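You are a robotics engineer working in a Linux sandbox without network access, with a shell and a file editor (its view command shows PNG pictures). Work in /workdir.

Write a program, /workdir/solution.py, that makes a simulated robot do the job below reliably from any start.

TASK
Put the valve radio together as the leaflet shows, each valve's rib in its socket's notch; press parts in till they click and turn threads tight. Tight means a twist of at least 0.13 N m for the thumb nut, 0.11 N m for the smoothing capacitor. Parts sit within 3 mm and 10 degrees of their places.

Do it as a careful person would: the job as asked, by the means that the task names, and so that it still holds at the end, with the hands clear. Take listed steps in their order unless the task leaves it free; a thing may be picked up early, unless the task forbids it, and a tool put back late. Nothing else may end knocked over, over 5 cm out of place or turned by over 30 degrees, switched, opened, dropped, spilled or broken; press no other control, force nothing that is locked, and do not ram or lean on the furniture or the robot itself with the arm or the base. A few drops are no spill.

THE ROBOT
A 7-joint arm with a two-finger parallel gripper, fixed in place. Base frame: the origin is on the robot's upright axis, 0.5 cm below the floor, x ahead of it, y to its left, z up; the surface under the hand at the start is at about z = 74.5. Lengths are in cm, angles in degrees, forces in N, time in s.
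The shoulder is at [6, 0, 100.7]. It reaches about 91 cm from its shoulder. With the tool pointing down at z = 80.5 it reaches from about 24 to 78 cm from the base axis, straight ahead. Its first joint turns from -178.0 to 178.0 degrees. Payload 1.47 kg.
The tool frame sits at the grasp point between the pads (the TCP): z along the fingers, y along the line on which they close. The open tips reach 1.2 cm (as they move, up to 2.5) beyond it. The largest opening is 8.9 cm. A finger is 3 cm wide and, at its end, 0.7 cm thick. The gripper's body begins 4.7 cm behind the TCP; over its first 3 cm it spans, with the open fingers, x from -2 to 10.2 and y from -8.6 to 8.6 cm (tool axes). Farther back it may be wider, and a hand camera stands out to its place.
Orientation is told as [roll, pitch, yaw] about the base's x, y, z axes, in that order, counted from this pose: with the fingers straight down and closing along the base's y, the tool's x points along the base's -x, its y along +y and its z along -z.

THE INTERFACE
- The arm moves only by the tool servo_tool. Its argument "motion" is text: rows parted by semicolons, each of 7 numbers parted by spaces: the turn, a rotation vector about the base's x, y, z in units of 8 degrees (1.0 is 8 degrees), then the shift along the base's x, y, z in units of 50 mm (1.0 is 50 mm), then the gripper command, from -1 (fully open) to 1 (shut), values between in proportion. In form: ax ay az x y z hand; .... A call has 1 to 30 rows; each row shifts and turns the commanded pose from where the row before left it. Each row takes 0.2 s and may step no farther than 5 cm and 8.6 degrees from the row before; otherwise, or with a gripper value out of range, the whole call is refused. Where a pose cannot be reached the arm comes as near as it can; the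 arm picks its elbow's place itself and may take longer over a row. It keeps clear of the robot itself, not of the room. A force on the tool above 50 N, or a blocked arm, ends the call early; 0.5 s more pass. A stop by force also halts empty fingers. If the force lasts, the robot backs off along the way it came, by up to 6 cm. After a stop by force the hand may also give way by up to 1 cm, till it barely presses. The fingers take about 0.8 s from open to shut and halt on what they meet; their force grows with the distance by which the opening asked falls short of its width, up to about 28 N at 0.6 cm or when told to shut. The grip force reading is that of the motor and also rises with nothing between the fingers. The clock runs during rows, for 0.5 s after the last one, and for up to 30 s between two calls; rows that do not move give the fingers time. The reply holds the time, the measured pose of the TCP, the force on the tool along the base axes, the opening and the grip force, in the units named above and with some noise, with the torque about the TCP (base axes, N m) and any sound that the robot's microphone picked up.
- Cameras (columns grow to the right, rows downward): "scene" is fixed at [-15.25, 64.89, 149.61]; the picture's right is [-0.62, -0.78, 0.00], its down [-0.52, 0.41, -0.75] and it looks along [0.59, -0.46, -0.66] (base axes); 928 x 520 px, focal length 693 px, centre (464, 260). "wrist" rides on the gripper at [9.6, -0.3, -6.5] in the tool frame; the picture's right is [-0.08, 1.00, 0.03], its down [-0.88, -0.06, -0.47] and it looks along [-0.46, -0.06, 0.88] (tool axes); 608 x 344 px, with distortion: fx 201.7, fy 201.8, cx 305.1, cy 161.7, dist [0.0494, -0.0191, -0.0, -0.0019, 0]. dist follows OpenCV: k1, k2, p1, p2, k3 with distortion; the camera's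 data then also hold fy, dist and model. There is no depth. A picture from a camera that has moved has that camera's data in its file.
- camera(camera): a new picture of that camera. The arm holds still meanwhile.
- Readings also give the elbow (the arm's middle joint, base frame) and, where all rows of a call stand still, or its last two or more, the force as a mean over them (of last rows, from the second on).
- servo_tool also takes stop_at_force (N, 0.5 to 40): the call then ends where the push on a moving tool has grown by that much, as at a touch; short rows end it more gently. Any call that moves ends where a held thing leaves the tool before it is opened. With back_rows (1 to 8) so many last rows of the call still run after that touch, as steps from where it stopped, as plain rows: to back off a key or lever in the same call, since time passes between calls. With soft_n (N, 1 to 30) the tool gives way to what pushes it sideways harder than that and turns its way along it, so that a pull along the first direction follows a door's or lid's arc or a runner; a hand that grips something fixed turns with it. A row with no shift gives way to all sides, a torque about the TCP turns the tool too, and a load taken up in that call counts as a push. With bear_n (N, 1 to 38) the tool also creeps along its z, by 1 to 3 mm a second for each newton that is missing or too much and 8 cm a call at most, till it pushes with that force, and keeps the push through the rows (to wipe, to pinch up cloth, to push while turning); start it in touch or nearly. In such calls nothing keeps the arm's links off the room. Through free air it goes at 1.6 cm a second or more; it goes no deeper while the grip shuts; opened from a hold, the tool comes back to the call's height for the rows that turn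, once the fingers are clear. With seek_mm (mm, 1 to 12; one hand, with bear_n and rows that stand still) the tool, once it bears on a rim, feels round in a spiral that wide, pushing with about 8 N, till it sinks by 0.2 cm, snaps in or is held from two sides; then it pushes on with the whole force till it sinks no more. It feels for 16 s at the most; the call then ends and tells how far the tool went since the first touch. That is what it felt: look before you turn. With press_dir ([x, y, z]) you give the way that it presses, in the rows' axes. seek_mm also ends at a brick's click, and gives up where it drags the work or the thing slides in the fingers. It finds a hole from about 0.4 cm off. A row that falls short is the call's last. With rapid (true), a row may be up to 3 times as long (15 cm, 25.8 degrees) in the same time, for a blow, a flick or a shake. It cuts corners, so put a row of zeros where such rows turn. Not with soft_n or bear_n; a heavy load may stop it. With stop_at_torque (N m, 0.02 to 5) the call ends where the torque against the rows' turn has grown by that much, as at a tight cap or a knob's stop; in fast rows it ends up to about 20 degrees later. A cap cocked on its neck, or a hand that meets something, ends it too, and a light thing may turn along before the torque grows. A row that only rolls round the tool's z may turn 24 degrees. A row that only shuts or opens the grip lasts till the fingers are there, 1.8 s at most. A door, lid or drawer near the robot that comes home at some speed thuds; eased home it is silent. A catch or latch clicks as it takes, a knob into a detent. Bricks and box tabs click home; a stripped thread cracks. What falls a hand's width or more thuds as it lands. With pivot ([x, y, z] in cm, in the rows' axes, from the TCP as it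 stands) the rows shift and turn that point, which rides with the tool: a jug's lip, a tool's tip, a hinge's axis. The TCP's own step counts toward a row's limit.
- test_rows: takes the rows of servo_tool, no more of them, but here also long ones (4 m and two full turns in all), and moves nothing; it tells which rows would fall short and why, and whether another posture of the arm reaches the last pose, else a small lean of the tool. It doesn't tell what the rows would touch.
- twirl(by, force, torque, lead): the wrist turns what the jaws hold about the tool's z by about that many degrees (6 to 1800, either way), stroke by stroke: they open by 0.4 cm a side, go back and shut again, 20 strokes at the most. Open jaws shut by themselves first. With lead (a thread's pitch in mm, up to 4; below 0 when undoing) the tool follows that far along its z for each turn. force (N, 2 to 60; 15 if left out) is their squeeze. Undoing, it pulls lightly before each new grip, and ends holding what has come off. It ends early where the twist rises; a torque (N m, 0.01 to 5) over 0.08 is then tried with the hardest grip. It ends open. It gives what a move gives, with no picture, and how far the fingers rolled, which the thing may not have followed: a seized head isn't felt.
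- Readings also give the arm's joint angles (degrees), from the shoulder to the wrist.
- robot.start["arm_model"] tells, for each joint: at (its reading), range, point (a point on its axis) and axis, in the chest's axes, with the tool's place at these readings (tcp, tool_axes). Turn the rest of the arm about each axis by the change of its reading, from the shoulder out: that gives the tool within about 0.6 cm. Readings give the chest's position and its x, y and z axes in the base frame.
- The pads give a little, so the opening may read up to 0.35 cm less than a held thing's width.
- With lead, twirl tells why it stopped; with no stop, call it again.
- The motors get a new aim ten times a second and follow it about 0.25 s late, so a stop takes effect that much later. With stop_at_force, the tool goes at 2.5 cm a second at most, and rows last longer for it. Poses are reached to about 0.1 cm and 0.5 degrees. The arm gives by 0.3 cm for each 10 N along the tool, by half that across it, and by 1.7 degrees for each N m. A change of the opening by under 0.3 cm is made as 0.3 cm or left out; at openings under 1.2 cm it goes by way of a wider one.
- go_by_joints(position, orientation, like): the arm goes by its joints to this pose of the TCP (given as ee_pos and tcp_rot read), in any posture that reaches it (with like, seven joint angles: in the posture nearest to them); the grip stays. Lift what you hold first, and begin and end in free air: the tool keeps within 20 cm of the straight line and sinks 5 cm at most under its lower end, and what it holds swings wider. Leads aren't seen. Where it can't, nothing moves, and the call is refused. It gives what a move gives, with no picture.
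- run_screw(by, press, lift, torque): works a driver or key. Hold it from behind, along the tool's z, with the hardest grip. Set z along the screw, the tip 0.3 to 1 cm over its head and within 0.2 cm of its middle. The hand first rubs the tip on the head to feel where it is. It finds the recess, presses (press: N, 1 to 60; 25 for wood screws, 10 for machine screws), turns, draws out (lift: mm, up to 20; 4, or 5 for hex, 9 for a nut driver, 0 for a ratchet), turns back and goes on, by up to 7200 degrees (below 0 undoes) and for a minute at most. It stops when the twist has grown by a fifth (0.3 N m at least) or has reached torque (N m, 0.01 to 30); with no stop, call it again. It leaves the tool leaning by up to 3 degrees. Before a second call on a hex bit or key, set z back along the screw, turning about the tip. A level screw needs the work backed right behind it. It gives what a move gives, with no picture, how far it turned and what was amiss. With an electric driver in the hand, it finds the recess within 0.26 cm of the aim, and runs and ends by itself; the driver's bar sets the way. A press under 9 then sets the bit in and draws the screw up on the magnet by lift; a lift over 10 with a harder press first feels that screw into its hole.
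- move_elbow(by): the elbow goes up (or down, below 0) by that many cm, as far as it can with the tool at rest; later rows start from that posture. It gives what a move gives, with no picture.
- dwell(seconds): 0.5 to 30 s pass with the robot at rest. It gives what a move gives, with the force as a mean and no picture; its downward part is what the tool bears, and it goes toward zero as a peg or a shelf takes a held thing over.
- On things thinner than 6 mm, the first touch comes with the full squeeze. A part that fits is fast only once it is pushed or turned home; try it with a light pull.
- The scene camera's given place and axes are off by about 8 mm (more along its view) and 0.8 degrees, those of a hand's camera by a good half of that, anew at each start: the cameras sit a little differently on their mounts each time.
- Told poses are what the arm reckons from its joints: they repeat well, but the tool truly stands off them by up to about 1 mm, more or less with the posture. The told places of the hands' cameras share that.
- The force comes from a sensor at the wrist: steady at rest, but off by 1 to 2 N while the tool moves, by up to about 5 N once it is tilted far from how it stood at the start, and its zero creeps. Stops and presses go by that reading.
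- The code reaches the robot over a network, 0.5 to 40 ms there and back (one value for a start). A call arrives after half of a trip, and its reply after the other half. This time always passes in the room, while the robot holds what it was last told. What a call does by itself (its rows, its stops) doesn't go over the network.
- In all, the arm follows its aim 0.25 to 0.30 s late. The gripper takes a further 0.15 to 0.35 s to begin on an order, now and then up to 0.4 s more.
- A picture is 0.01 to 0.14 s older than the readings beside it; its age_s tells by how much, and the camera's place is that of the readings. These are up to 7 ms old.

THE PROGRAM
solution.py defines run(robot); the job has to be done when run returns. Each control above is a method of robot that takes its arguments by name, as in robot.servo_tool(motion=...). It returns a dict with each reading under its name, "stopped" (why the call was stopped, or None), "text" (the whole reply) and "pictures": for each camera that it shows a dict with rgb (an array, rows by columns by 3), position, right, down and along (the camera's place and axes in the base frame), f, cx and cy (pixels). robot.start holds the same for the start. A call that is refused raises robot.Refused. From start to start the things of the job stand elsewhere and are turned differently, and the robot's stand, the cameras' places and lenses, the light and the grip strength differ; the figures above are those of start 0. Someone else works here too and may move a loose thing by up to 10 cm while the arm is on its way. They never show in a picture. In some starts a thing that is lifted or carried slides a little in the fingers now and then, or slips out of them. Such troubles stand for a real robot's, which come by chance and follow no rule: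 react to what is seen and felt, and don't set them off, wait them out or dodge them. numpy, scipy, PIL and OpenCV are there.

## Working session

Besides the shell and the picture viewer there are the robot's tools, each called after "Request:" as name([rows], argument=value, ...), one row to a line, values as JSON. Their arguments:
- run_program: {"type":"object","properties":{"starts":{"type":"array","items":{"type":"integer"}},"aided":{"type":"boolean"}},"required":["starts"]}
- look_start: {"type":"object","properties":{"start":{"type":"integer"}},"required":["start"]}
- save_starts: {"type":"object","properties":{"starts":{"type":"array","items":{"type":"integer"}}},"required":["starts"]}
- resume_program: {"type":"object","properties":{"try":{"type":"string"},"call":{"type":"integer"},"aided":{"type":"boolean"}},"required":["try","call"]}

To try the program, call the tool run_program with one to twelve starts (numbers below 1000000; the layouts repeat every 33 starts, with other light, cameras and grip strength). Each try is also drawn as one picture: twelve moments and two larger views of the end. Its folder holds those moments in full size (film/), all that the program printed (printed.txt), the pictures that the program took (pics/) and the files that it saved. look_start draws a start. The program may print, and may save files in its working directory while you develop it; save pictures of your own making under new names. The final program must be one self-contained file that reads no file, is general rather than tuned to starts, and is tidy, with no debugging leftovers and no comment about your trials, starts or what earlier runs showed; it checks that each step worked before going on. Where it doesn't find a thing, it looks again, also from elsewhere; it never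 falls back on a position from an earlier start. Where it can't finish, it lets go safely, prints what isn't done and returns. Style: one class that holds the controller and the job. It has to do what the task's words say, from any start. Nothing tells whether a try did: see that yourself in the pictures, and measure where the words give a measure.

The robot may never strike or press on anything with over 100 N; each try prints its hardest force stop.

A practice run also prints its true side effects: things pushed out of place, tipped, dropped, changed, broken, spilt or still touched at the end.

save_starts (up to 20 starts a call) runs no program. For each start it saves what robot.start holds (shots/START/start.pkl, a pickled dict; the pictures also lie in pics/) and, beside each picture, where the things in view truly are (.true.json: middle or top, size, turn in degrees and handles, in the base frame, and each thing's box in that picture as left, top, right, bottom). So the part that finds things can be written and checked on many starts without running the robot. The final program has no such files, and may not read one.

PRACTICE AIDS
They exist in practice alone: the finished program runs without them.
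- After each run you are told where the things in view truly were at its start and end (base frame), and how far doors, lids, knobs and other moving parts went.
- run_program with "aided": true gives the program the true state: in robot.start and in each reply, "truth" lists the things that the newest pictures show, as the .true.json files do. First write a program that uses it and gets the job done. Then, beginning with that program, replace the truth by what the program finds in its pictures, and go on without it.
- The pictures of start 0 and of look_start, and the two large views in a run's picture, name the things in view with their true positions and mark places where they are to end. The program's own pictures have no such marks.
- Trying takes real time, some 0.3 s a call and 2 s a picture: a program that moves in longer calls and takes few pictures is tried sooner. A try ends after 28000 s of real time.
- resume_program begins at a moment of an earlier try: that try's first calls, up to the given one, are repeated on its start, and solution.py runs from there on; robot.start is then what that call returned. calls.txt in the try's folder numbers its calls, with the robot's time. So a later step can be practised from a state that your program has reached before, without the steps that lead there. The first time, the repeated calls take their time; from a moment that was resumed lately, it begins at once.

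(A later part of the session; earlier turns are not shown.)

View /workdir/v/m.png

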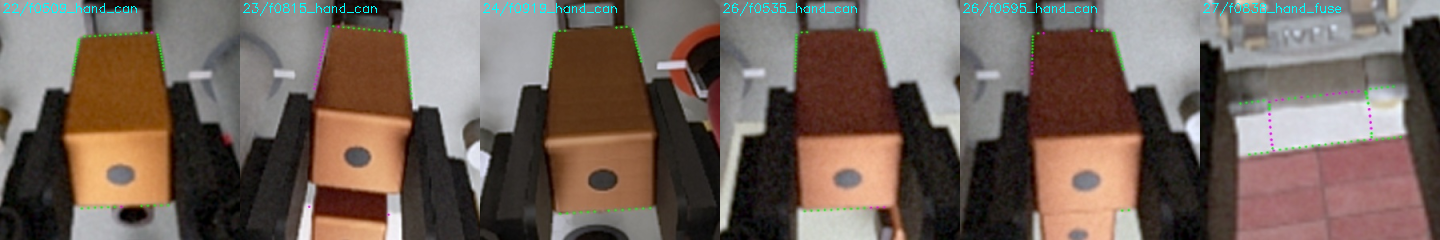

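```bash
cd /workdir && cat build.sh && wc -l src/*.py && cat src/a_geometry.py src/b_models.py
```

```text
#!/bin/bash
cd /workdir
if [ "$1" = final ]; then cat src/[a-y]_*.py | grep -v '#dev$' > solution.py; else cat src/[a-z]_*.py $1 > solution.py; fi
python3 -c "exec(open('/workdir/solution.py').read())"
   96 src/a_geometry.py
  206 src/b_models.py
  201 src/c_vision.py
  165 src/d_find.py
  114 src/e_arm.py
  303 src/f_motion.py
   77 src/g_survey.py
  148 src/h_parts.py
  345 src/i_handle.py
  184 src/y_job.py
   55 src/z_dev.py
 1894 total
"""Assembles the valve radio in the order of its leaflet.

Things are found by matching simple solid models to the hand camera's pictures.
A part that lies on its side is stood up first, then taken from above and mounted.
Lengths are in cm, angles in degrees, poses are 4 x 4 matrices in the base frame.
"""
import collections
import functools
import itertools
from types import SimpleNamespace as Record

import cv2
import numpy as np
from scipy import ndimage
from scipy.spatial.transform import Rotation

# ---------------------------------------------------------------- geometry

X, Y, Z = np.eye(3)
DOWN = np.diag([-1.0, 1.0, -1.0, 1.0])
inv = np.linalg.inv


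def norm(v):
    return np.linalg.norm(v, axis=-1)


def unit(v):
    v = np.asarray(v, float)
    return v / np.maximum(norm(v), 1e-12)[..., None]


def wrap(angle):
    return (angle + 180) % 360 - 180


def heading(v):
    return np.degrees(np.arctan2(v[..., 1], v[..., 0]))


def lean(v):
    """The angle between a unit vector and the upright."""
    return np.degrees(np.arccos(np.clip(v[..., 2], -1, 1)))


def shift(v):
    v = np.asarray(v, float)
    pose = np.tile(np.eye(4), v.shape[:-1] + (1, 1))
    pose[..., :3, 3] = v
    return pose


def turn(axis, angle=1.0):
    """The rotation(s) by the rotation vector axis * angle."""
    vec = np.asarray(axis, float) * np.asarray(angle, float)[..., None]
    pose = shift(0 * vec)
    matrices = Rotation.from_rotvec(vec.reshape(-1, 3), degrees=True).as_matrix()
    pose[..., :3, :3] = matrices.reshape(vec.shape + (3,))
    return pose


def grow(scale):
    return np.diag([scale, scale, scale, 1.0])


def apply(pose, points):
    return np.asarray(points) @ pose[:3, :3].T + pose[:3, 3]


def distance(a, b):
    return norm((a - b)[..., :3, 3])


def turn_between(a, b):
    """The rotation vector(s), in base axes, from pose a to pose b."""
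    change = b[..., :3, :3] @ np.swapaxes(a[..., :3, :3], -1, -2)
    return Rotation.from_matrix(change).as_rotvec(degrees=True)


def turned(pose, axis, angle=1.0, about=None):
    """The pose turned round a base axis through a point (its own origin by default)."""
    about = pose[..., :3, 3] if about is None else np.asarray(about)
    return shift(about) @ turn(axis, angle) @ shift(-about) @ pose


def blend(a, b, share):
    share = np.asarray(share, float)
    way = (b[..., :3, 3] - a[..., :3, 3]) * share[..., None]
    return shift(way) @ turned(a, turn_between(a, b), share)


def combos(*choices):
    """All combinations of the choices, as one array per choice."""
    return np.array(list(itertools.product(*choices)), float).T


# ---------------------------------------------------------------- models of the kit

# A colour's tones are logarithms: of its brightness, of red to green, and of yellow to blue.
TONE_MIX = np.float32([[1 / 3, 1, 0.5], [1 / 3, -1, 0.5], [1 / 3, 0, -1]])
# The range of each material's tones under white light. "mixed" marks what has no telling colour.
PAINTS = {
    "table": ((4.85, 5.55), (-0.03, 0.03), (-0.04, 0.04)),
    "deck": ((4.54, 5.34), (-0.04, 0.04), (-0.06, 0.06)),
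    "black": ((3.10, 4.35), (-0.12, 0.25), (-0.25, 0.60)),
    "brown": ((3.10, 4.45), (-0.08, 0.40), (-0.20, 0.55)),
    "white": ((5.10, 5.70), (-0.06, 0.06), (-0.15, 0.07)),
    "slate": ((4.50, 5.20), (-0.08, 0.04), (-0.20, 0.00)),
    "grey": ((4.25, 5.10), (-0.10, 0.04), (-0.22, 0.00)),
    "red": ((3.80, 5.00), (0.55, 1.40), (0.05, 1.15)),
    "gold": ((4.10, 5.35), (0.04, 0.36), (0.42, 1.65)),
    "brass": ((4.25, 5.55), (0.00, 0.38), (0.30, 1.45)),
    "copper": ((3.90, 5.45), (0.22, 0.78), (0.33, 1.35)),
    "blue": ((3.90, 5.40), (-0.75, -0.08), (-1.10, -0.25)),
    "green": ((3.60, 5.10), (-0.75, -0.12), (-0.15, 0.45)),
    "cream": ((5.05, 5.70), (-0.04, 0.09), (-0.03, 0.24)),
    "steel": ((4.75, 5.70), (-0.05, 0.05), (-0.15, 0.07)),
    "glass": ((4.50, 5.40), (-0.05, 0.05), (-0.08, 0.08)),
    "anode": ((4.10, 4.90), (-0.06, 0.06), (-0.12, 0.08)),
    "wood": ((4.55, 5.35), (0.05, 0.32), (0.17, 0.58)),
    "mixed": ((3.00, 5.60), (-1.00, 1.00), (-1.00, 1.00)),
}
PAINT = {name: number for number, name in enumerate(PAINTS)}
PALE = ("table", "white", "cream", "steel", "anode", "mixed")
RANGES = np.float32(list(PAINTS.values()))
COLOURS = np.exp(RANGES.mean(2) @ inv(TONE_MIX)) - 20


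def lathe(paint, *profile, at=(0, 0)):
    """A surface of revolution through points (radius, height)."""
    return [("cone", PAINT[paint], (*at, *a, *b)) for a, b in zip(profile, profile[1:])]


def rod(paint, radius, low, high, at=(0, 0)):
    return lathe(paint, (0, low), (radius, low), (radius, high), (0, high), at=at)


def spot(paint, radius, height, at=(0, 0)):
    return lathe(paint, (radius, height + 0.015), (0, height + 0.015), at=at)


def brick(paint, length, width, low, high, at=(0, 0)):
    return [("box", PAINT[paint], (*at, (low + high) / 2, length / 2, width / 2, (high - low) / 2))]


def solid(pieces, spacing=0.2):
    """A model made of pieces, with sample points and tangents along its creases."""
    model = Record(spacing=spacing)
    for form in ("cone", "box"):
        chosen = [piece for piece in pieces if piece[0] == form]
        setattr(model, form, np.array([piece[2] for piece in chosen], float).reshape(-1, 6))
        setattr(model, form + "_paint", np.array([piece[1] for piece in chosen], int))
    points, tangents = [], []
    rims = np.concatenate([model.cone[:, :4], model.cone[:, [0, 1, 4, 5]]])
    for x, y, radius, z in np.unique(rims[rims[:, 2] > 0], axis=0):
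        spin = turn(Z, np.linspace(0, 360, int(6.3 * radius / spacing) + 4, endpoint=False))
        points.append(spin[:, :3, 0] * radius + (x, y, z))
        tangents.append(spin[:, :3, 1])
    for box, axis, u, v in itertools.product(model.box, range(3), (-1, 1), (-1, 1)):
        along = np.linspace(-1, 1, int(2 * box[3 + axis] / spacing) + 2)[1:-1]
        corner = np.roll(np.c_[along, 0 * along + u, 0 * along + v], axis, 1)
        points.append(box[:3] + corner * box[3:])
        tangents.append(0 * corner + np.eye(3)[axis])
    model.points, model.tangents = np.concatenate(points), np.concatenate(tangents)
    model.low, model.high = model.points.min(0), model.points.max(0)
    model.middle = (model.low + model.high) / 2
    model.cone[model.cone[:, 3] == model.cone[:, 5], 5] += 0.005
    return model


DECK = 4.0
SOCKETS = [("grey", (-14.6, 6.8)), ("grey", (-8.2, 6.8)), ("red", (-1.8, 6.8)),
           ("gold", (4.6, 6.8)), ("clear", (13.4, 0.0))]
FRAMES = [(-11.4, 0.5), (-5.0, 0.5)]
BOSS, SELECTOR, FUSE_CLIP = (1.4, 0.5), (7.0, 0.5), (13.5, -6.6)
POSTS = [(-15.6, -6.2), (7.6, -6.2)]
SPINDLES = [(-10.8, -6.2), (2.8, -6.2)]
LAMPS = [(-6.2, -6.2), (-1.8, -6.2)]
TRANSFORMER, DIAL = (13.8, 6.8), (-4.0, -6.2)
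BLOCK_TOP, BLOCK_HOLES = 1.5, {"capacitor": (6.0, 2.2), "plug": (-0.2, -2.2)}


def chassis_model():
    pieces = brick("deck", 36, 20, 0, DECK)
    pieces += brick("black", 5.96, 3.34, DECK, 9.37, TRANSFORMER)
    pieces += brick("black", 3.4, 5.15, 5.05, 8.35, TRANSFORMER)
    for kind, (x, y) in SOCKETS:
        pieces += spot({"grey": "slate", "clear": "black"}.get(kind, kind), 2.4, DECK, (x, y))
        pieces += lathe("brown", (1.68, DECK), (1.68, 5.16), (1.33, 5.1), (1.3, DECK), at=(x, y))
        pieces += brick("white", 0.47, 1.42, DECK, DECK + 0.03, (x, y - 2.39))
    for x, y in FRAMES:
        for side in (-1.275, 1.275):
            pieces += brick("brown", 3, 0.45, DECK, 4.82, (x, y + side))
            pieces += brick("brown", 0.45, 3, DECK, 4.82, (x + side, y))
    pieces += lathe("brown", (1.3, DECK), (1.3, 4.97), (0.84, 4.9), (0.85, DECK), at=BOSS)
    pieces += rod("brown", 1.38, DECK, 4.9, SELECTOR)
    pieces += brick("brown", 4.8, 1.8, DECK, 4.33, FUSE_CLIP)
    for side in (-1, 1):
        x, y = FUSE_CLIP
        pieces += brick("brass", 0.6, 1.2, 4.33, 4.8, (x + 1.38 * side, y))
        pieces += brick("brass", 0.22, 0.8, 4.33, 5.23, (x + 2.09 * side, y))
        for end in (-1.38, 1.38):
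            pieces += brick("brass", 0.6, 0.26, 4.33, 5.25, (x + end, y + 0.71 * side))
    for post, spindle, lamp in zip(POSTS, SPINDLES, LAMPS):
        pieces += rod("brass", 0.585, DECK, 7.4, post) + rod("steel", 0.23, 7.4, 8.8, post)
        pieces += rod("steel", 1.1, DECK, 5.4, spindle) + rod("brass", 0.3, 5.4, 9.3, spindle)
        pieces += rod("brass", 0.59, DECK, 5, lamp) + rod("white", 0.63, 5.1, 6.15, lamp)
    return solid(pieces, 0.55)


def valve_model(paint, *bulb):
    pieces = rod("black", 1.2, 0, 2.2) + lathe(paint, (1.2, 2.2), *bulb)
    if paint == "glass":
        pieces += spot("anode", 1.19, 2.2) + rod("mixed", 0.45, 2.2, 3.6)
        pieces += rod("anode", 0.76, 3.6, 6.3) + rod("mixed", 1.05, 6.3, 6.4)
    return solid(pieces)


def block_model():
    pieces = brick("wood", 17, 9.6, 0, BLOCK_TOP)
    pieces += spot("brown", 0.87, BLOCK_TOP, BLOCK_HOLES["capacitor"])
    pieces += spot("brown", 1.0, BLOCK_TOP, BLOCK_HOLES["plug"])
    for side in (-1.2, 1.2):
        pieces += brick("wood", 3.0, 0.6, BLOCK_TOP, 1.95, (-6.5, side))
    return solid(pieces, 0.4)


def dial_model():
    pieces = brick("brown", 26, 4.8, 0, 0.5) + brick("mixed", 12, 3.8, 0.4, 0.51)
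    for x, _ in POSTS + SPINDLES:
        pieces += spot("black", 0.36, 0.5, (x - DIAL[0], 0))
    return solid(pieces, 0.4)


MODELS = {
    "block": block_model(),
    "dial": dial_model(),
    "chassis": chassis_model(),
    "leaflet": solid(brick("white", 46, 32, -0.5, 0.3, (0, 16)), 2),
    "grey": valve_model("grey", (1.28, 3.1), (1.33, 4.5), (1.1, 5.2), (0.55, 5.7), (0, 5.8)),
    "red": valve_model("red", (1.46, 3.1), (1.5, 5.5), (1.09, 6.43), (0.45, 6.77), (0, 6.8)),
    "gold": valve_model("gold", (1.6, 3.27), (1.65, 6.3), (1.29, 7.15), (0.5, 7.55), (0, 7.6)),
    "clear": valve_model("glass", (1.7, 4.2), (1.8, 5.6), (1.25, 7.8), (0.8, 8.4), (0, 8.6)),
    "rib": solid(rod("black", 1.2, 0, 2.2) + brick("white", 0.4, 0.4, 0.02, 2.18, (0, -1.39))
                 + lathe("mixed", (1.2, 2.2), (1.65, 3.3), (1.65, 6), (0, 6)), 0.12),
    "shield": solid(rod("steel", 1.88, 0, 6.6) + spot("black", 0.89, 6.6)),
    "can": solid(brick("brown", 2, 2, 0, 0.8) + brick("copper", 2.94, 2.94, 0.82, 6.03)
                 + spot("mixed", 0.42, 6.03)),
    "capacitor": solid(rod("steel", 0.8, 0, 0.9) + spot("steel", 1.2, 6.7)
                       + lathe("blue", (0, 0.9), (1.4, 0.9), (1.4, 6.5), (1.2, 6.7))),
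    "plug": solid(rod("brass", 0.19, 0, 0.85, (-0.75, 0)) + rod("brass", 0.19, 0, 0.85, (0.75, 0))
                  + rod("green", 1.3, 0.85, 1.75) + brick("green", 2.15, 1.12, 1.75, 3.2), 0.15),
    "fuse": solid(rod("steel", 0.5, -1.85, -1) + lathe("white", (0.48, -1), (0.48, 1))
                  + rod("steel", 0.5, 1, 1.85), 0.15),
    "nut": solid(rod("brass", 0.98, 0, 1.2) + spot("black", 0.23, 1.2), 0.12),
    "knob": solid(lathe("cream", (0, 0), (1.4, 0), (1.4, 1.6), (1.15, 1.9), (0, 1.9))
                  + spot("brass", 0.7, 1.9), 0.15),
}
VALVES = ("grey", "red", "gold", "clear")
# The leaflet's steps: a part's kind, and its place on the chassis.
STEPS = ([(kind, (*at, DECK)) for kind, at in SOCKETS]
         + [("shield", (*at, DECK)) for kind, at in SOCKETS if kind == "grey"]
         + [("can", (*at, DECK)) for at in FRAMES]
         + [("capacitor", (*BOSS, 4.05)), ("fuse", (*FUSE_CLIP, 5.3)), ("plug", (*SELECTOR, 4.05))]
         + [("dial", (*DIAL, 7.4))] + [("nut", (*at, 7.9)) for at in POSTS]
         + [("knob", (*at, 8.1)) for at in SPINDLES])
KIT = ["block"] + [kind for kind, _ in STEPS]
LARGE = ("block", "dial")
# The ways in which a part can rest, other than upright: its tilt and its roll about its own axis.
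LYING = {"grey": [(89, 0)], "red": [(87, 0)], "gold": [(89, 0)], "clear": [(84, 0)],
         "can": [(90, 0)], "capacitor": [(90, 0), (180, 0)], "fuse": [(90, 0)],
         "plug": [(95, 0), (95, 45), (95, 90), (95, 135), (117, 0), (34, 0)]}
FALLEN = {"shield": [(90, 0)], "nut": [(90, 0)], "knob": [(90, 0)], "can": [(180, 0)]}
LEAST_GRADE = {"fuse": 0.2, "clear": 0.28, "knob": 0.28}
# How each part is handled: its width between the pads, the height on it of a grip from the side,
# the height of the finger tips in a grip from above, how deep it goes into its seat, how much of
# that may be left for pressing or turning, and the least turn after which it fits its seat again.
Form = collections.namedtuple("Form", "width side tips entry firm repeat")
HANDLING = {
    "grey": Form(2.65, 3.9, 3.0, 1.16, 0.6, 360),
    "red": Form(3.0, 4.5, 3.6, 1.16, 0.6, 360),
    "gold": Form(3.3, 5.0, 4.3, 1.16, 0.6, 360),
    "clear": Form(3.6, 5.2, 4.6, 1.16, 0.6, 360),
    "shield": Form(3.77, 5.0, 4.4, 5.8, 0.6, 20),
    "can": Form(3.0, 4.4, 4.0, 0.82, 0.4, 90),
    "capacitor": Form(2.8, 5.0, 4.7, 0.92, 0.85, 20),
    "fuse": Form(3.7, 0.0, -0.05, 0.6, 0.8, 180),
    "plug": Form(2.6, 1.3, 1.95, 0.85, 0.55, 180),
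    "dial": Form(4.8, 0.25, -0.3, 1.9, 0.6, 360),
    "nut": Form(1.87, 0.7, 0.25, 0.9, 0.65, 20),
    "knob": Form(2.8, 1.0, 0.4, 1.2, 0.65, 20),
}
CLICKING = (*VALVES, "can", "fuse", "plug", "knob")
TIGHT = {"nut": 0.13, "capacitor": 0.11}


def resting(kind, tilt=0, roll=0):
    """A part's pose at rest, with its middle over the origin."""
    model, pose = MODELS[kind], turn(X, tilt) @ turn(Z, roll)
    return shift([*-apply(pose, model.middle)[:2], -apply(pose, model.points)[:, 2].min()]) @ pose
```

```bash
cd /workdir && cat src/y_job.py src/z_dev.py
```

```text
    # ---- mounting

    def make_ready(self, kind, place):
        """A part of a kind and a plan for mounting it; if need be it is stood up or moved first."""
        for _ in range(6):
            if kind == "plug":
                self.locate("block")
            part = self.locate(kind)
            ready = kind == "fuse" or lean(part.pose[:3, 2]) < 20
            if kind == "fuse":
                level = turn(Z, heading(part.pose[:3, 2]) + 90) @ turn(X, 90)
                part.pose = shift(self.middle(part)) @ level
            elif kind == "dial":
                self.read_dial(part)
            elif kind in VALVES and ready:
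                ready = self.find_rib(part)
            plan = ready and self.plan_transfer(part, self.top_grips(part), self.seats(kind, place),
                                                150 * (kind in TIGHT))
            if plan:
                return part, plan
            keep_state(self, "s%04d" % _N[0])  #dev
            plan = self.plan_detour(part)
            if plan is None:
                raise RuntimeError(f"there is no way to grip the {kind}")
            self.take(part, plan)
            self.put_down(part, plan)
        raise RuntimeError(f"the {kind} does not stay as it is put")

    def lead_in(self, part, seat):
        """Lowers the held part into its seat; if it rests on the rim, feels round and tries anew."""
        form = HANDLING[part.kind]
        for twist in (0, 0, 5, -5):
            goal = seat @ turn(Z, twist * (part.kind in VALVES))
            over = shift((form.entry + 1.5) * Z)
            self.glide(over @ self.chassis.pose @ goal @ inv(part.grip), step=1.0)
            self.stay()
            self.check_grip()
            picture = self.snap()
            self.see_grip(picture)
            if not self.fix_chassis([picture]) and not self.setbacks:
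                raise RuntimeError("the chassis is not where it was")
            home = self.chassis.pose @ goal @ inv(part.grip)
            self.glide(shift(-0.7 * Z) @ over @ home, step=0.4)
            left = self.lower_to(home, 4)
            log("LEFT", part.kind, left, "of", form.entry); self.snap()  #dev
            if form.firm < left < form.entry + 0.6 and part.kind != "fuse":
                self.stay(3, bear_n=9, seek_mm=3)
                left = (self.tool - home)[2, 3]
                log("after seek", (self.tool - home)[:3, 3])  #dev
            self.check_grip()
            if left < form.firm or self.clicked:
                return
            self.rise(1.0)
        raise RuntimeError(f"the {part.kind} does not go into its seat")

    @property
    def clicked(self):
        return "snap" in self.sounds or "click" in self.sounds

    def press(self, forces):
        """Bears down harder and harder, while keeping the push straight, till there is a click."""
        start, moved = self.tool, np.zeros(3)
        for force in forces:
            if self.clicked or (start - self.tool)[2, 3] > 0.9:
                break
            step = ((start - self.tool)[:3, 3] + 0.015 * np.array(self.state["force"])) * (1, 1, 0)
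            moved += step
            if force <= 38:
                self.run_rows([np.r_[0, 0, 0, step]] + [np.zeros(6)] * 3, bear_n=force)
            else:
                step[2] = -0.03 * np.clip(force - self.state["force"][2], 0, 8)
                self.run_rows([np.r_[0, 0, 0, step / 3]] * 3)
            log("after bear", force, (self.tool - start)[:3, 3], np.array(self.state["force"]))  #dev
        self.run_rows([np.r_[0, 0, 0, -moved / 4]] * 4, bear_n=1.5)

    def push_on(self, part, forces):
        """Presses on a part with the shut fingers; gives how far above its place it then is."""
        top = apply(part.pose, MODELS[part.kind].points * self.scale)[:, 2].max()
        ends = apply(self.tool, [(x, 0, tip(0)) for x in (-1.4, 1.4)])
        end = ends[ends[:, 2].argmin()] if np.ptp(ends[:, 2]) > 0.2 else ends.mean(0)
        goal = shift(np.r_[self.middle(part)[:2], top] - end) @ self.tool
        self.glide(shift(2.5 * Z) @ goal, step=1.5)
        self.open_to(0.0)
        self.glide(shift(1.2 * Z) @ goal, step=1.0)
        left = self.lower_to(goal, 3)
        log("top at", left)  #dev
        if forces and -0.3 < left < HANDLING[part.kind].firm + 0.2:
            self.press(forces)
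            left = (self.tool - goal)[2, 3]
        self.rise(3)
        return left

    def screw(self, part):
        """Starts the held part's thread under a light push, then turns it till it is tight."""
        for turns in (2, 5, 5):
            self.held = part
            self.stay()
            self.run_rows([np.r_[-14 * Z, 0, 0, 0]] * 10, bear_n=5, stop_at_torque=0.12)
            stopped = self.command("twirl", by=360 * turns, force=20, lead=2,
                                   torque=TIGHT[part.kind] + 0.05)
            self.open_to(part.width + 0.9)
            if "twist" in str(stopped):
                return True
            self.run_rows([np.r_[14 * Z, 0, 0, 0]] * 8)
        return False

    def pull_on(self, part, pose):
        """Grips a mounted part again and tries it with a light pull; if it is loose, keeps it."""
        self.open_to(part.width + 0.9)
        self.glide(pose @ shift(-4.5 * Z), step=1.5)
        self.feel_to(pose, 6, 0.4)
        self.held = part
        self.stay()
        if self.feel_to(shift(1.5 * Z) @ self.aim, 4) < 0.9:
            del part.seat
            self.rise(HANDLING[part.kind].entry)
            raise RuntimeError(f"the {part.kind} is not fast")
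        self.glide(pose, step=0.2)
        self.let_go(part, 0.9)

    def mount(self, kind, place):
        """Does one step of the leaflet, and feels whether the part is home."""
        part, plan = self.make_ready(kind, place)
        keep_state(self, "s%04d" % _N[0])  #dev
        seat = inv(self.chassis.pose) @ plan.goal
        self.take(part, plan)
        self.travel(shift((HANDLING[kind].entry + 2.5) * Z) @ plan.leave.pose, plan.leave.joints)
        self.sounds = ""
        self.lead_in(part, seat)
        tight = kind in TIGHT and self.screw(part)
        if kind not in (*TIGHT, "fuse", "dial"):
            self.press((8, 16) if kind == "shield" else (8, 16, 24))
        grip = self.tool
        self.let_go(part, 0.9)
        part.seat, part.pose = seat, self.chassis.pose @ seat
        self.snap()  #dev
        left = self.push_on(part, (8, 16, 24, 31, 38, 38, 44) * (kind in CLICKING and not self.clicked))
        log("DONE", kind, tight or self.clicked, left)  #dev
        if left < -0.3:
            self.forget(part)
            self.lost = self.middle(part)
            raise RuntimeError(f"the {kind} is not in its place")
        fast = self.clicked if kind in CLICKING else tight or kind not in TIGHT
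        if not fast or left > (0.45 if self.clicked else 0.28):
            self.pull_on(part, grip)
            self.doubts.append(f"the {kind} holds, but may not be fully home")

    def recover(self):
        """Gets clear after a step has gone wrong, puts back what is held and looks what is amiss."""
        self.stay(3)
        if self.held and self.state["opening"] < 0.6:
            self.lost = self.tool[:3, 3]
            self.forget(self.held)
            self.open_to(2.0)
        self.run_rows(self.rows_through([shift(4 * Z) @ self.tool], 1.0))
        if self.held:
            self.put_down(self.held, self.held.way_back)
        self.check_chassis()
        if self.lost is not None:
            middle, self.lost = self.lost, None
            self.look_round(middle)

    def build(self):
        self.find_chassis()
        self.survey()
        self.unknown_height = 0.0
        log("missing", self.missing())  #dev
        for kind, place in STEPS:
            for self.setbacks in range(4):
                try:
                    if self.setbacks:
                        self.recover()
                    self.mount(kind, place)
                    break
                except Exception as trouble:
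                    import traceback; log("TROUBLE", trouble, [(f.name, f.lineno) for f in traceback.extract_tb(trouble.__traceback__)][1:])  #dev
                    keep_state(self, "t%04d" % _N[0])  #dev
                    if isinstance(trouble, LookupError): break
            else:
                self.recover()


def run(robot):
    RadioBuilder(robot).build()
import pickle as _pk, time as _tm
_T0 = _tm.time(); _LOG = [None]; _B = [None]; _N = [0]
np.set_printoptions(precision=2, suppress=True, linewidth=200)
def log(*a):
    if _LOG[0] is None: print(*[round(float(x), 2) if isinstance(x, (float, np.floating)) else x for x in a]); return
    print("[%d %.0f/%.0f]" % (_N[0], _B[0].state["t"], _tm.time() - _T0), *[round(float(x), 2) if isinstance(x, (float, np.floating)) else x for x in a], file=_LOG[0], flush=True)
def keep(name, pictures):
    if _LOG[0]: _pk.dump([Record(rgb=p.rgb, told=p.told, hand=p.hand) for p in pictures], open(name + ".pkl", "wb"))
def keep_state(b, name="state"):
    class P(_pk.Pickler):
        def reducer_override(s, o):
            if isinstance(o, Record) and hasattr(o, "kind"): return Record, (), {k: v for k, v in o.__dict__.items() if k not in ("fit", "pictures")}
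            return NotImplemented
    if _LOG[0]:
        with open(name + ".pkl", "wb") as f: P(f).dump({k: v for k, v in b.__dict__.items() if k not in ("robot", "chart", "overview")})
class _Spy:
    def __init__(s, r): s._r = r; s.start = r.start; s.Refused = r.Refused
    def __getattr__(s, n):
        def call(**k):
            _N[0] += 1
            try: r = getattr(s._r, n)(**k)
            except s.Refused as e:
                _N[0] -= 1; log("REFUSED", n, _B[0].joints, np.array(k.get("like", 0)), str(e)[:60]); raise
            if "ee_pos" in r:
                extra = {a: b for a, b in r.items() if a not in _PLAIN and b is not None and not a.startswith(("stopped in", "stops so"))}
                opts = {a: b for a, b in k.items() if a not in ("motion", "position", "orientation", "like", "stop_at_force")}
                if "by as much as was asked" in str(extra.get("stopped")): del extra["stopped"]
                if extra or opts:
                    log("  >", n[:5], opts, "z %.2f F" % r["ee_pos"][2], np.round(r["force"], 1), "T", np.round(r["torque"], 2), "open %.2f" % r["opening"], extra)
                print(_N[0], n, k, "\n", r["text"], file=_TXT[0], flush=True)
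            if n == "camera":
                w = r["pictures"][k["camera"]]; _pk.dump(dict(rgb=w["rgb"], told=_B[0].camera_pose(w), opening=_B[0].state["opening"], things=[Record(kind=t.kind, pose=t.pose) for t in _B[0].things], held=_B[0].held and (_B[0].held.kind, _B[0].held.grip)), open("p%04d.pkl" % _N[0], "wb"))
            if "truth" in r: _TRUTH[0] = r["truth"]; print(_N[0], r["truth"], file=_TXT[1], flush=True)
            return r
        return call
def run(robot):
    _LOG[0] = open("log.txt", "w"); _TXT[:] = open("replies.txt", "w"), open("truth.txt", "w"); _B[0] = b = RadioBuilder(_Spy(robot))
    try: b.build()
    except Exception:
        import traceback; log("CRASH", traceback.format_exc()); print("CRASH")
    log("end"); print("real %.0f cpu %.0f" % (_tm.time() - _T0, _tm.process_time()))
def keep_look(b, guess, pictures, c):
    log("look", guess.kind, [(round(float(getattr(c, "score", -1)), 2), round(float(c.grade), 2), int(lean(c.pose[:3, 2])))], b.middle(c), c.pose[2, :3] if guess.kind == "plug" else "")
    keep_fit("look", c)
_TXT = []; _TRUTH = [None]
_PLAIN = ("t", "ee_pos", "tcp_rot", "force", "torque", "opening", "grasp_force", "joint angles", "elbow", "chest position", "chest axes", "text", "pictures", "truth", "joints allow a turn about the tool's z of", "mean force")
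def _gam(im, g=0.7): return (255*(np.clip(im, 0, 255)/255.)**g).astype(np.uint8)
def keep_fit(name, seen):
    if not _LOG[0] or not hasattr(seen, "fit") or not seen.fit.views: return
    p, e = seen.fit.views[0]; px = project(p.lens, apply(inv(p.pose) @ seen.pose @ grow(_B[0].scale), e.points))
    c = (px.min(0) + px.max(0)) / 2; h = max((px.max(0) - px.min(0)).max() / 2 + 14, 25); sc = 150 / h
    M = np.array([[sc, 0, 150 - c[0] * sc], [0, sc, 150 - c[1] * sc]]); im = cv2.warpAffine(_gam(p.image), M, (300, 300), flags=cv2.INTER_CUBIC)
    for a, b, w, n in zip(px, e.found, e.weight, e.across):
        cv2.circle(im, tuple(np.round((M @ [*a, 1]) * 4).astype(int)), 3, (0, 255, 0) if w > 0.3 and abs((a - b) @ n) < 1 else (255, 0, 255), -1, cv2.LINE_AA, 2)
    cv2.imwrite("f%04d_%s_%s.jpg" % (_N[0], name, seen.kind), im[..., ::-1])
```

```bash
cd /workdir && cat src/i_handle.py
```

```text
    def rib_scores(self, valve, picture):
        """For each turn of a valve by 3 degrees: how clearly a picture shows a white rib between
        dark flanks there. It is -1 for the sides that the picture doesn't show."""
        marks = [turn(Z, angle)[:3, 1] * -radius + z * Z for z in (1.3, 1.55, 1.8)
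                 for angle, radius in ((0, 1.5), (-30, 1.2), (30, 1.2))]
        points = np.array([apply(valve.pose @ spin @ grow(self.scale), marks)
                           for spin in turn(Z, np.arange(0, 360, 3))])
        colours, shown = sample(picture, picture.image, points)
        white, left, right = colours.min(2).reshape(-1, 3, 3).mean(1).T
        seen = apply(inv(picture.pose), points[:, 0])
        outward = unit((points[:, 0] - valve.pose[:3, 3]) * (1, 1, 0))
        sight = unit(picture.pose[:3, 3] - points[:, 0])
        shown = shown.all(1) & (cast(self.around(picture, valve), seen)[0] > 1) & (lean(sight) > 17)
        shown &= np.sum(outward * unit(sight * (1, 1, 0)), 1) > 0.72
        scores = ndimage.gaussian_filter1d(white, 1, mode="wrap") / (np.maximum(left, right) + 15)
        return np.where(shown, scores, -1)

    def find_rib(self, valve):
        """Turns a standing valve's pose to match its rib; tells whether any side showed the rib."""
        scores = np.max([self.rib_scores(valve, picture) for picture in valve.pictures], 0)
        bearings = heading(-valve.pose[:3, 1]) + np.arange(0, 360, 3)
        while scores.max() < 1.8 and scores.min() < 0:
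            bearing = bearings[ndimage.gaussian_filter1d(1.0 * (scores < 0), 7, mode="wrap").argmax()]
            picture = self.look_at(valve.pose[:3, 3] + 2 * Z, 16, bearing, 38)
            tried = np.where(np.abs(wrap(bearings - bearing)) < 25, 0, -1)
            scores = np.max([scores, tried, self.rib_scores(valve, picture)], 0)
        log("rib", scores.max(), (scores > 0).mean())  #dev
        valve.pose = valve.pose @ turn(Z, 3 * scores.argmax())
        return scores.max() > 1.45

    def read_dial(self, dial):
        """Turns the dial's pose to match its print, whose red pointer is left of the middle."""
        tries = [self.refine(Record(kind="dial", pose=dial.pose @ shift(x * X)), dial.pictures)
                 for x in (-1, 0, 1)]
        dial.pose = max(tries, key=lambda seen: seen.grade).pose
        grid = level_grid((0, 0), 1.8, 0.05, 0.5)
        face = plan_view(dial.pictures, [picture.image for picture in dial.pictures],
                         apply(dial.pose, grid * self.scale))[0].mean(0)
        red = -ndimage.gaussian_filter1d(face[:, 0] - face[:, 1], 3, order=2)
        pointer = grid[0, red.argmax(), 0]
        log("pointer", pointer, red.max(), [round(float(t.grade), 2) for t in tries])  #dev
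        if not 0.45 < abs(pointer) < 1.15:
            raise RuntimeError("the dial's pointer was not seen")
        dial.pose = dial.pose @ turn(Z, 180 * (pointer > 0))

    def loose(self, kind):
        parts = [thing for thing in self.things if thing.kind == kind and not hasattr(thing, "seat")]
        return sorted(parts, key=lambda part: distance(part.pose, self.tool))

    def forget(self, *gone):
        self.things = [thing for thing in self.things if not any(thing is other for other in gone)]

    def look_round(self, middle):
        """Takes stock anew near a point, where something is not as it was."""
        middle = np.r_[middle[:2], self.table]
        along = heading(self.chassis.pose[:3, 0])
        pictures = [self.look_at(middle + 7 * turn(Z, along + bearing)[:3, 0], 26, along + bearing, 8)
                    for bearing in (30, 150, 270)]
        for thing in [thing for kind in set(KIT) for thing in self.loose(kind)]:
            if norm(self.middle(thing) - middle) < 18:
                seen = self.refine(thing, pictures, (4, 3, 2))
                if seen.views > 1 and seen.grade < 0.15:
                    log("forget", thing.kind, seen.grade)  #dev
                    self.forget(thing)
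        self.take_stock(pictures, middle, 24)

    def locate(self, kind):
        """A loose part of a kind, freshly seen from near by; it is searched for if it has gone."""
        for offset in (-11, 11, -5):
            if not self.loose(kind):
                self.survey(offset)
            for part in self.loose(kind)[:1]:
                found = self.close_look(part)
                if found:
                    self.things.append(found)
                    return found
                self.look_round(self.middle(part))
        raise LookupError(f"the {kind} was not found")

    def move_chassis(self, pose):
        self.chassis.pose = pose
        for thing in self.things:
            if hasattr(thing, "seat"):
                thing.pose = pose @ thing.seat

    def fix_chassis(self, pictures, reaches=(6, 3, 2)):
        """Corrects the chassis's pose by pictures; tells whether they show it about there."""
        seen = self.refine(self.chassis, pictures, reaches, (1, 1, 0.01, 0.01, 0.01, 2))
        log("chassis", seen.grade, seen.support, (seen.pose - self.chassis.pose)[:2, 3], turn_between(self.chassis.pose, seen.pose)[2]); keep_fit("chassis", seen)  #dev
        if seen.support > 0.35:
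            self.move_chassis(seen.pose)
        return seen.support > 0.35

    def check_chassis(self):
        """Looks whether the chassis is where it was, and finds it anew if it isn't."""
        middle = self.middle(self.chassis)
        if not self.fix_chassis([self.look_at(middle, 30)]):
            pictures = [self.look_at(middle, 40, bearing, 15) for bearing in (0, 120, 240)]
            score, pose = spot_chassis(pictures, self.shoulder, self.table, self.palette)
            if score > 0.35:
                self.move_chassis(pose)
                self.fix_chassis([self.develop(picture) for picture in pictures], (6, 4, 3, 2))

    # ---- choosing grips

    def grips(self, width, height, spin, slant=0.0, bite=0.0, aside=0.0, costs=0.0):
        """Poses of the tool in a part's frame. The pads pinch it at a height on its axis, with a
        bite beyond that point; the tool is spun round the axis and slants away from it."""
        back = np.multiply.outer(tip(width * self.scale) - bite, Z)
        poses = (turn(Z, spin) @ shift(height * self.scale * Z) @ turn(Y, slant) @ DOWN
                 @ shift(np.multiply.outer(aside, X) - back))
        return Record(width=width * self.scale, poses=poses, costs=costs + np.zeros(len(poses)))

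    def top_grips(self, part):
        """The grips that suit mounting a part. A valve's rib is to face the camera."""
        form = HANDLING[part.kind]
        if part.kind == "fuse":
            return self.end_grips(part, (0,))
        if part.kind == "dial":
            spin, bite = combos((0, 180), (0, -0.45))
            return self.grips(form.width, form.tips, spin, 0, bite, costs=-6 * bite)
        if part.kind in VALVES:
            spin = np.arange(40.0, 141, 10)
            return self.grips(form.width, form.tips, spin, costs=((spin - 90) / 60) ** 2)
        width = 1.12 if part.kind == "plug" else form.width
        return self.grips(width, form.tips, np.arange(0.0, 360, form.repeat))

    def end_grips(self, part, slants):
        """The grips that take a lying part by its two ends."""
        spin, slant, bite = combos((0, 180), slants, (0.1, -0.1))
        length = np.ptp(MODELS[part.kind].points[:, 2])
        grips = self.grips(length, 0, spin, slant, bite, costs=0.4 - 4 * bite)
        level = shift(self.middle(part)) @ turn(Z, heading(part.pose[:3, 2]) + 90)
        grips.poses = inv(part.pose) @ level @ grips.poses
        return grips

    def side_grips(self, part, slants):
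        """The grips that take a part as it rests, at these slants to its axis."""
        form, lying = HANDLING[part.kind], 20 < lean(part.pose[:3, 2]) < 160
        rolls = (0, -8, 8, -16, 16, -22, 22) if lying else range(0, 360, 15)
        if part.kind == "can":
            rolls = (0,) if lying else range(0, 360, 90)
        roll, slant, flip, bite, aside = combos(rolls, slants, (-1, 1), (0.3, 0.5, 0.75, 1.0, 1.3),
                                                (0, -0.4, 0.4, -0.8, 0.8))
        spin = lying * heading(part.pose[2, :2]) + roll + 90 * (1 - flip)
        grips = self.grips(form.width, form.side, spin, slant * flip, bite, aside)
        grips.costs += 1.5 / np.minimum(bite, 1.5 - np.abs(aside)) + lying * (roll / 12) ** 2
        return grips

    def handle_grips(self, width, spins):
        """The grips on the plug's handle that just keep clear of its disc."""
        spin, slant, aside = combos(spins, range(-56, 57, 8), np.arange(-0.6, 0.65, 0.05))
        sine, cosine = np.sin(np.radians(slant)), np.cos(np.radians(slant))
        bite = (0.9 * self.scale - 1.5 * np.abs(sine) + aside * sine) / cosine
        costs = np.where(bite > -0.55, np.exp(-2 * bite) + np.abs(aside), np.inf)
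        return self.grips(width, 2.8, spin, slant, bite, aside, costs)

    def seats(self, kind, place):
        """The poses that a part may have in its place on the chassis."""
        poses = (self.chassis.pose @ shift(np.multiply(place, self.scale))
                 @ turn(Z, np.arange(0, 360, HANDLING[kind].repeat)))
        costs = np.zeros(len(poses))
        if kind == "fuse":
            way, roll = combos((0, 1), (0, -10, 10, -20, 20, -30, 30))
            poses = poses[way.astype(int)] @ turn(Z, 90) @ turn(X, 90) @ turn(Z, roll)
            costs = np.abs(roll) / 10
        return Record(poses=poses, costs=costs, floor=0.0, room=-0.1)

    def free_spots(self, part, stance):
        """Poses in which a part rests, tilted as in a stance, on open table within easy reach."""
        spots = self.plan[::5, ::5].reshape(-1, 3)
        reach = norm((spots - self.shoulder)[:, :2])
        keep = (self.from_edge(spots) > 6) & (reach > 32) & (reach < 66)
        keep &= self.grounds(spots[None])[0][2][0]
        spots, reach = spots[keep], reach[keep]
        room = self.room(spots[:, None] + 1.5 * Z, 0.0, [part], 99)
        sheet = gap_to(MODELS["leaflet"], apply(inv(self.leaflet.pose), spots + 10 * Z), 0.0)
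        faults = [(8 - room) / 2, (np.abs(reach - 48) - 8) / 6, (12 - self.from_edge(spots)) / 5,
                  (18 - sheet) / 5]
        costs = norm(spots - self.middle(part)) / 30 + np.maximum(faults, 0).sum(0)
        costs[room < 3.5] = np.inf
        at, angle = combos(np.argsort(costs)[:80], range(0, 360, 20)).astype(int)
        stance = shift(-stance[:3, 3]) @ stance
        points = apply(stance, MODELS[part.kind].points * self.scale)
        rest = shift([*-points.mean(0)[:2], -points[:, 2].min()]) @ stance
        return Record(poses=shift(spots[at]) @ turn(Z, angle) @ rest, costs=costs[at],
                      floor=0.0, room=0.35)

    def rightings(self, part):
        """Grips and goals, the best first, that stand a part up where it is easily taken."""
        tilt = lean(part.pose[:3, 2])
        if part.kind == "plug":
            block = self.loose("block")[0]
            place = np.multiply((*BLOCK_HOLES["plug"], BLOCK_TOP - 0.85), self.scale)
            hole = Record(poses=block.pose @ shift(place) @ turn(Z, np.arange(0, 360, 10)),
                          costs=np.zeros(36), floor=BLOCK_TOP * self.scale, room=0.0)
            yield self.handle_grips(1.12, (0, 180)), hole
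            if tilt < 60:
                yield self.handle_grips(2.15, (90, 270)), hole
            for way in (-34, 34):
                yield self.side_grips(part, range(55, 100, 7)), self.free_spots(part, turn(X, way))
        elif tilt > 150:
            yield self.side_grips(part, range(115, 151, 7)), self.free_spots(part, turn(X, 90))
        elif part.kind != "fuse":
            slants = (0, 15, 30, 45) if tilt < 20 else range(30, 66, 7)
            yield self.side_grips(part, slants), self.free_spots(part, np.eye(4))

    def plan_detour(self, part):
        """A plan for standing a part up, or else for laying it where that can be done."""
        spots, open_ = self.free_spots(part, part.pose), part.kind == "fuse"
        for grips, goals in self.rightings(part):
            plan = self.plan_transfer(part, grips, goals)
            if plan:
                return plan
            costs = self.grip_costs(part, grips, goals)
            if costs.min() < np.inf and not np.any(open_):
                poses = spots.poses @ grips.poses[costs.argmin()]
                joints, reached = inverse(self.arm, poses @ shift(-4 * Z))
                open_ = reached & (strain(joints) < 0.5) & (self.arm_room(joints) > 3)
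                open_ &= self.hand_room(poses, grips.width + 2, [part], 9) > 1.5
        spots.costs += np.where(open_, 0, 20)
        choices = [self.side_grips(part, range(50, 141, 10))] * (part.kind != "fuse")
        choices += [self.end_grips(part, range(-40, 41, 10))] * (part.kind in ("fuse", "can"))
        return next(filter(None, (self.plan_transfer(part, grips, spots) for grips in choices)), None)

    def grip_costs(self, part, grips, goals):
        """The grips' costs, by how the tool leans and clears the ground at the part and the goals."""
        balls, costs = hand_balls(grips.width + 1.4, self.eye[:3, 3]), grips.costs
        for pose, floor in ((part.pose, 0.12), (goals.poses[0], goals.floor + 0.05)):
            tools = pose @ grips.poses
            lowest = (tools[:, 2, :3] @ balls[:, :3].T + tools[:, 2, 3:] - balls[:, 3]).min(1)
            tilt = lean(-tools[:, :3, 2])
            costs = np.where((lowest > self.table + floor) & (tilt < 72), costs + (tilt / 55) ** 2, np.inf)
        return costs

    def grip_room(self, part, width, poses):
        """The room for the open hand at poses round a part, and on its way there."""
        return np.min([self.hand_room(way, width, [part], 0.35)
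                       for way in (poses, poses @ shift(-3 * Z))], 0)

    def plan_transfer(self, part, grips, goals, spare_roll=0.0):
        """A grip with which the part can be taken from where it is and left at one of the goals."""
        best, costs = None, self.grip_costs(part, grips, goals)
        taking, leaving = (functools.partial(self.grip_room, part, grips.width + margin)
                           for margin in (1.4, 0.9))
        least = -0.1 if part.kind == "fuse" else 0.4
        for _ in range(10):
            take = self.choose(part.pose @ grips.poses, costs, taking, least, 0.7, back=4)
            if take is None or (best and take.cost > best.cost - 0.5):
                break
            grip = grips.poses[take.index]
            leave = self.choose(goals.poses @ grip, goals.costs, leaving, goals.room, 1.5, 4, spare_roll)
            if leave and (best is None or take.cost + leave.cost < best.cost):
                best = Record(take=take, leave=leave, grip=grip, width=grips.width, goals=goals,
                              goal=goals.poses[leave.index], cost=take.cost + leave.cost)
            costs[norm(turn_between(grip, grips.poses)) < 7] = np.inf
        if best: log("plan", part.kind, best.cost, "lean", lean(-best.take.pose[:3, 2]), lean(-best.leave.pose[:3, 2]), "to", best.goal[:3, 3], lean(best.goal[:3, 2]))  #dev
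        return best

    # ---- taking and putting down

    def open_to(self, width):
        self.held, self.width = None, min(width, WIDEST)
        self.stay()

    def rise(self, height):
        self.glide(shift(height * Z) @ self.aim, step=1.5)

    def feel_to(self, goal, force, step=0.12):
        """Moves slowly towards a pose till something is touched; gives the way that is left."""
        self.run_rows(self.rows_through([goal], step), stop_at_force=force)
        return distance(goal, self.tool)

    def lower_to(self, goal, force, beyond=0.4):
        """Lowers the tool till it touches; gives how far above a pose that is."""
        self.feel_to(shift(-beyond * Z) @ goal, force)
        return (self.tool - goal)[2, 3]

    def take(self, part, plan):
        """Grips a part and lifts it, after a last look to see that it is still there."""
        self.open_to(plan.width + 1.4)
        points = apply(inv(plan.grip), MODELS[part.kind].points * self.scale)
        depth = tip(self.width) - points[np.abs(points[:, 0]) < 2, 2].min()
        back = shift(-np.clip(depth + 1.0, 3, 5) * Z)
        self.travel(plan.take.pose @ back, plan.take.joints)
        self.stay()
        picture = self.snap()
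        seen = self.refine(part, [picture], (5, 3, 2), (0.3, 0.3, 0.01, 0.01, 0.01, 2))
        sight = unit(self.middle(part) - picture.pose[:3, 3])
        aside = norm(np.cross(self.middle(seen) - self.middle(part), sight))
        log("last look", seen.grade, (self.middle(seen) - self.middle(part))[:2]); keep_fit("last", seen)  #dev
        if seen.grade < 0.15 / (1 + self.setbacks) or aside > 0.5:
            raise RuntimeError(f"the {part.kind} has been moved")
        if self.feel_to(plan.take.pose, 6.0, 0.4) > 0.35:
            raise RuntimeError(f"the fingers met something beside the {part.kind}")
        self.stay(jaw=1.0)
        self.held, part.grip, part.width = part, inv(self.tool) @ part.pose, plan.width
        part.grip[1, 3] = inv(plan.grip)[1, 3]
        part.way_back = Record(goal=part.pose, leave=plan.take, goals=Record(floor=0.0))
        self.rise(3)
        self.check_grip()

    def check_grip(self):
        if abs(self.state["opening"] + 0.1 - self.held.width) > 0.4:
            raise RuntimeError(f"the {self.held.kind} is not in the fingers as it should be")

    def see_grip(self, picture):
        """Corrects by a picture how the held part sits in the fingers, in which it may have slid."""
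        part, pads = self.held, self.tool @ shift(1.5 * Z)
        part.pose = self.tool @ part.grip
        firm, slid = (self.refine(part, [picture], reaches, np.multiply((1, 0.02, 1, 0.2, 12, 0.2), play), pads)
                      for reaches, play in (((3, 2), 0.03), ((16, 10, 5, 3, 2), 0.4)))
        log("in hand", part.kind, firm.support, slid.support, (inv(self.tool) @ slid.pose - part.grip)[:3, 3], turn_between(part.grip, inv(self.tool) @ slid.pose)); keep_fit("hand", slid)  #dev
        if slid.support > max(1.5 * firm.support, 0.45) and distance(slid.pose, part.pose) > 0.3:
            log("SLID")  #dev
            part.pose = slid.pose
        if part.kind in VALVES:
            kind, part.kind = part.kind, "rib"
            seen = self.refine(part, [picture], (7, 5, 3, 2), (0.01,) * 5 + (12,), part.pose)
            log("rib turn", seen.support, turn_between(part.pose, seen.pose)); keep_fit("rib", seen)  #dev
            part.kind, part.pose = kind, seen.pose
        part.grip = inv(self.tool) @ part.pose

    def let_go(self, part, margin):
        part.pose = self.tool @ part.grip
        self.open_to(part.width + margin)
        self.glide(self.aim @ shift(-4.5 * Z), step=1.5)

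    def put_down(self, part, plan):
        """Leaves the held part at the plan's goal, on the table or in the block's hole."""
        goal = plan.goal @ inv(part.grip)
        self.travel(shift(3 * Z) @ goal, plan.leave.joints)
        self.glide(shift(1.6 * Z) @ goal, step=1.0)
        self.check_grip()
        left = self.lower_to(goal, 2.5, 0.7)
        for offset in (0.12, -0.12, 0.24, -0.24, 0.36, -0.36) * bool(plan.goals.floor):
            log("hole", left)  #dev
            if left < 0.45:
                break
            aim = shift(offset * plan.goal[:3, 0]) @ goal
            self.glide(shift(0.4 * Z) @ self.aim, shift((left + 0.4) * Z) @ aim, step=0.3)
            left = self.lower_to(aim, 2.5)
        log("put down", left)  #dev
        self.let_go(part, 1.4)
```

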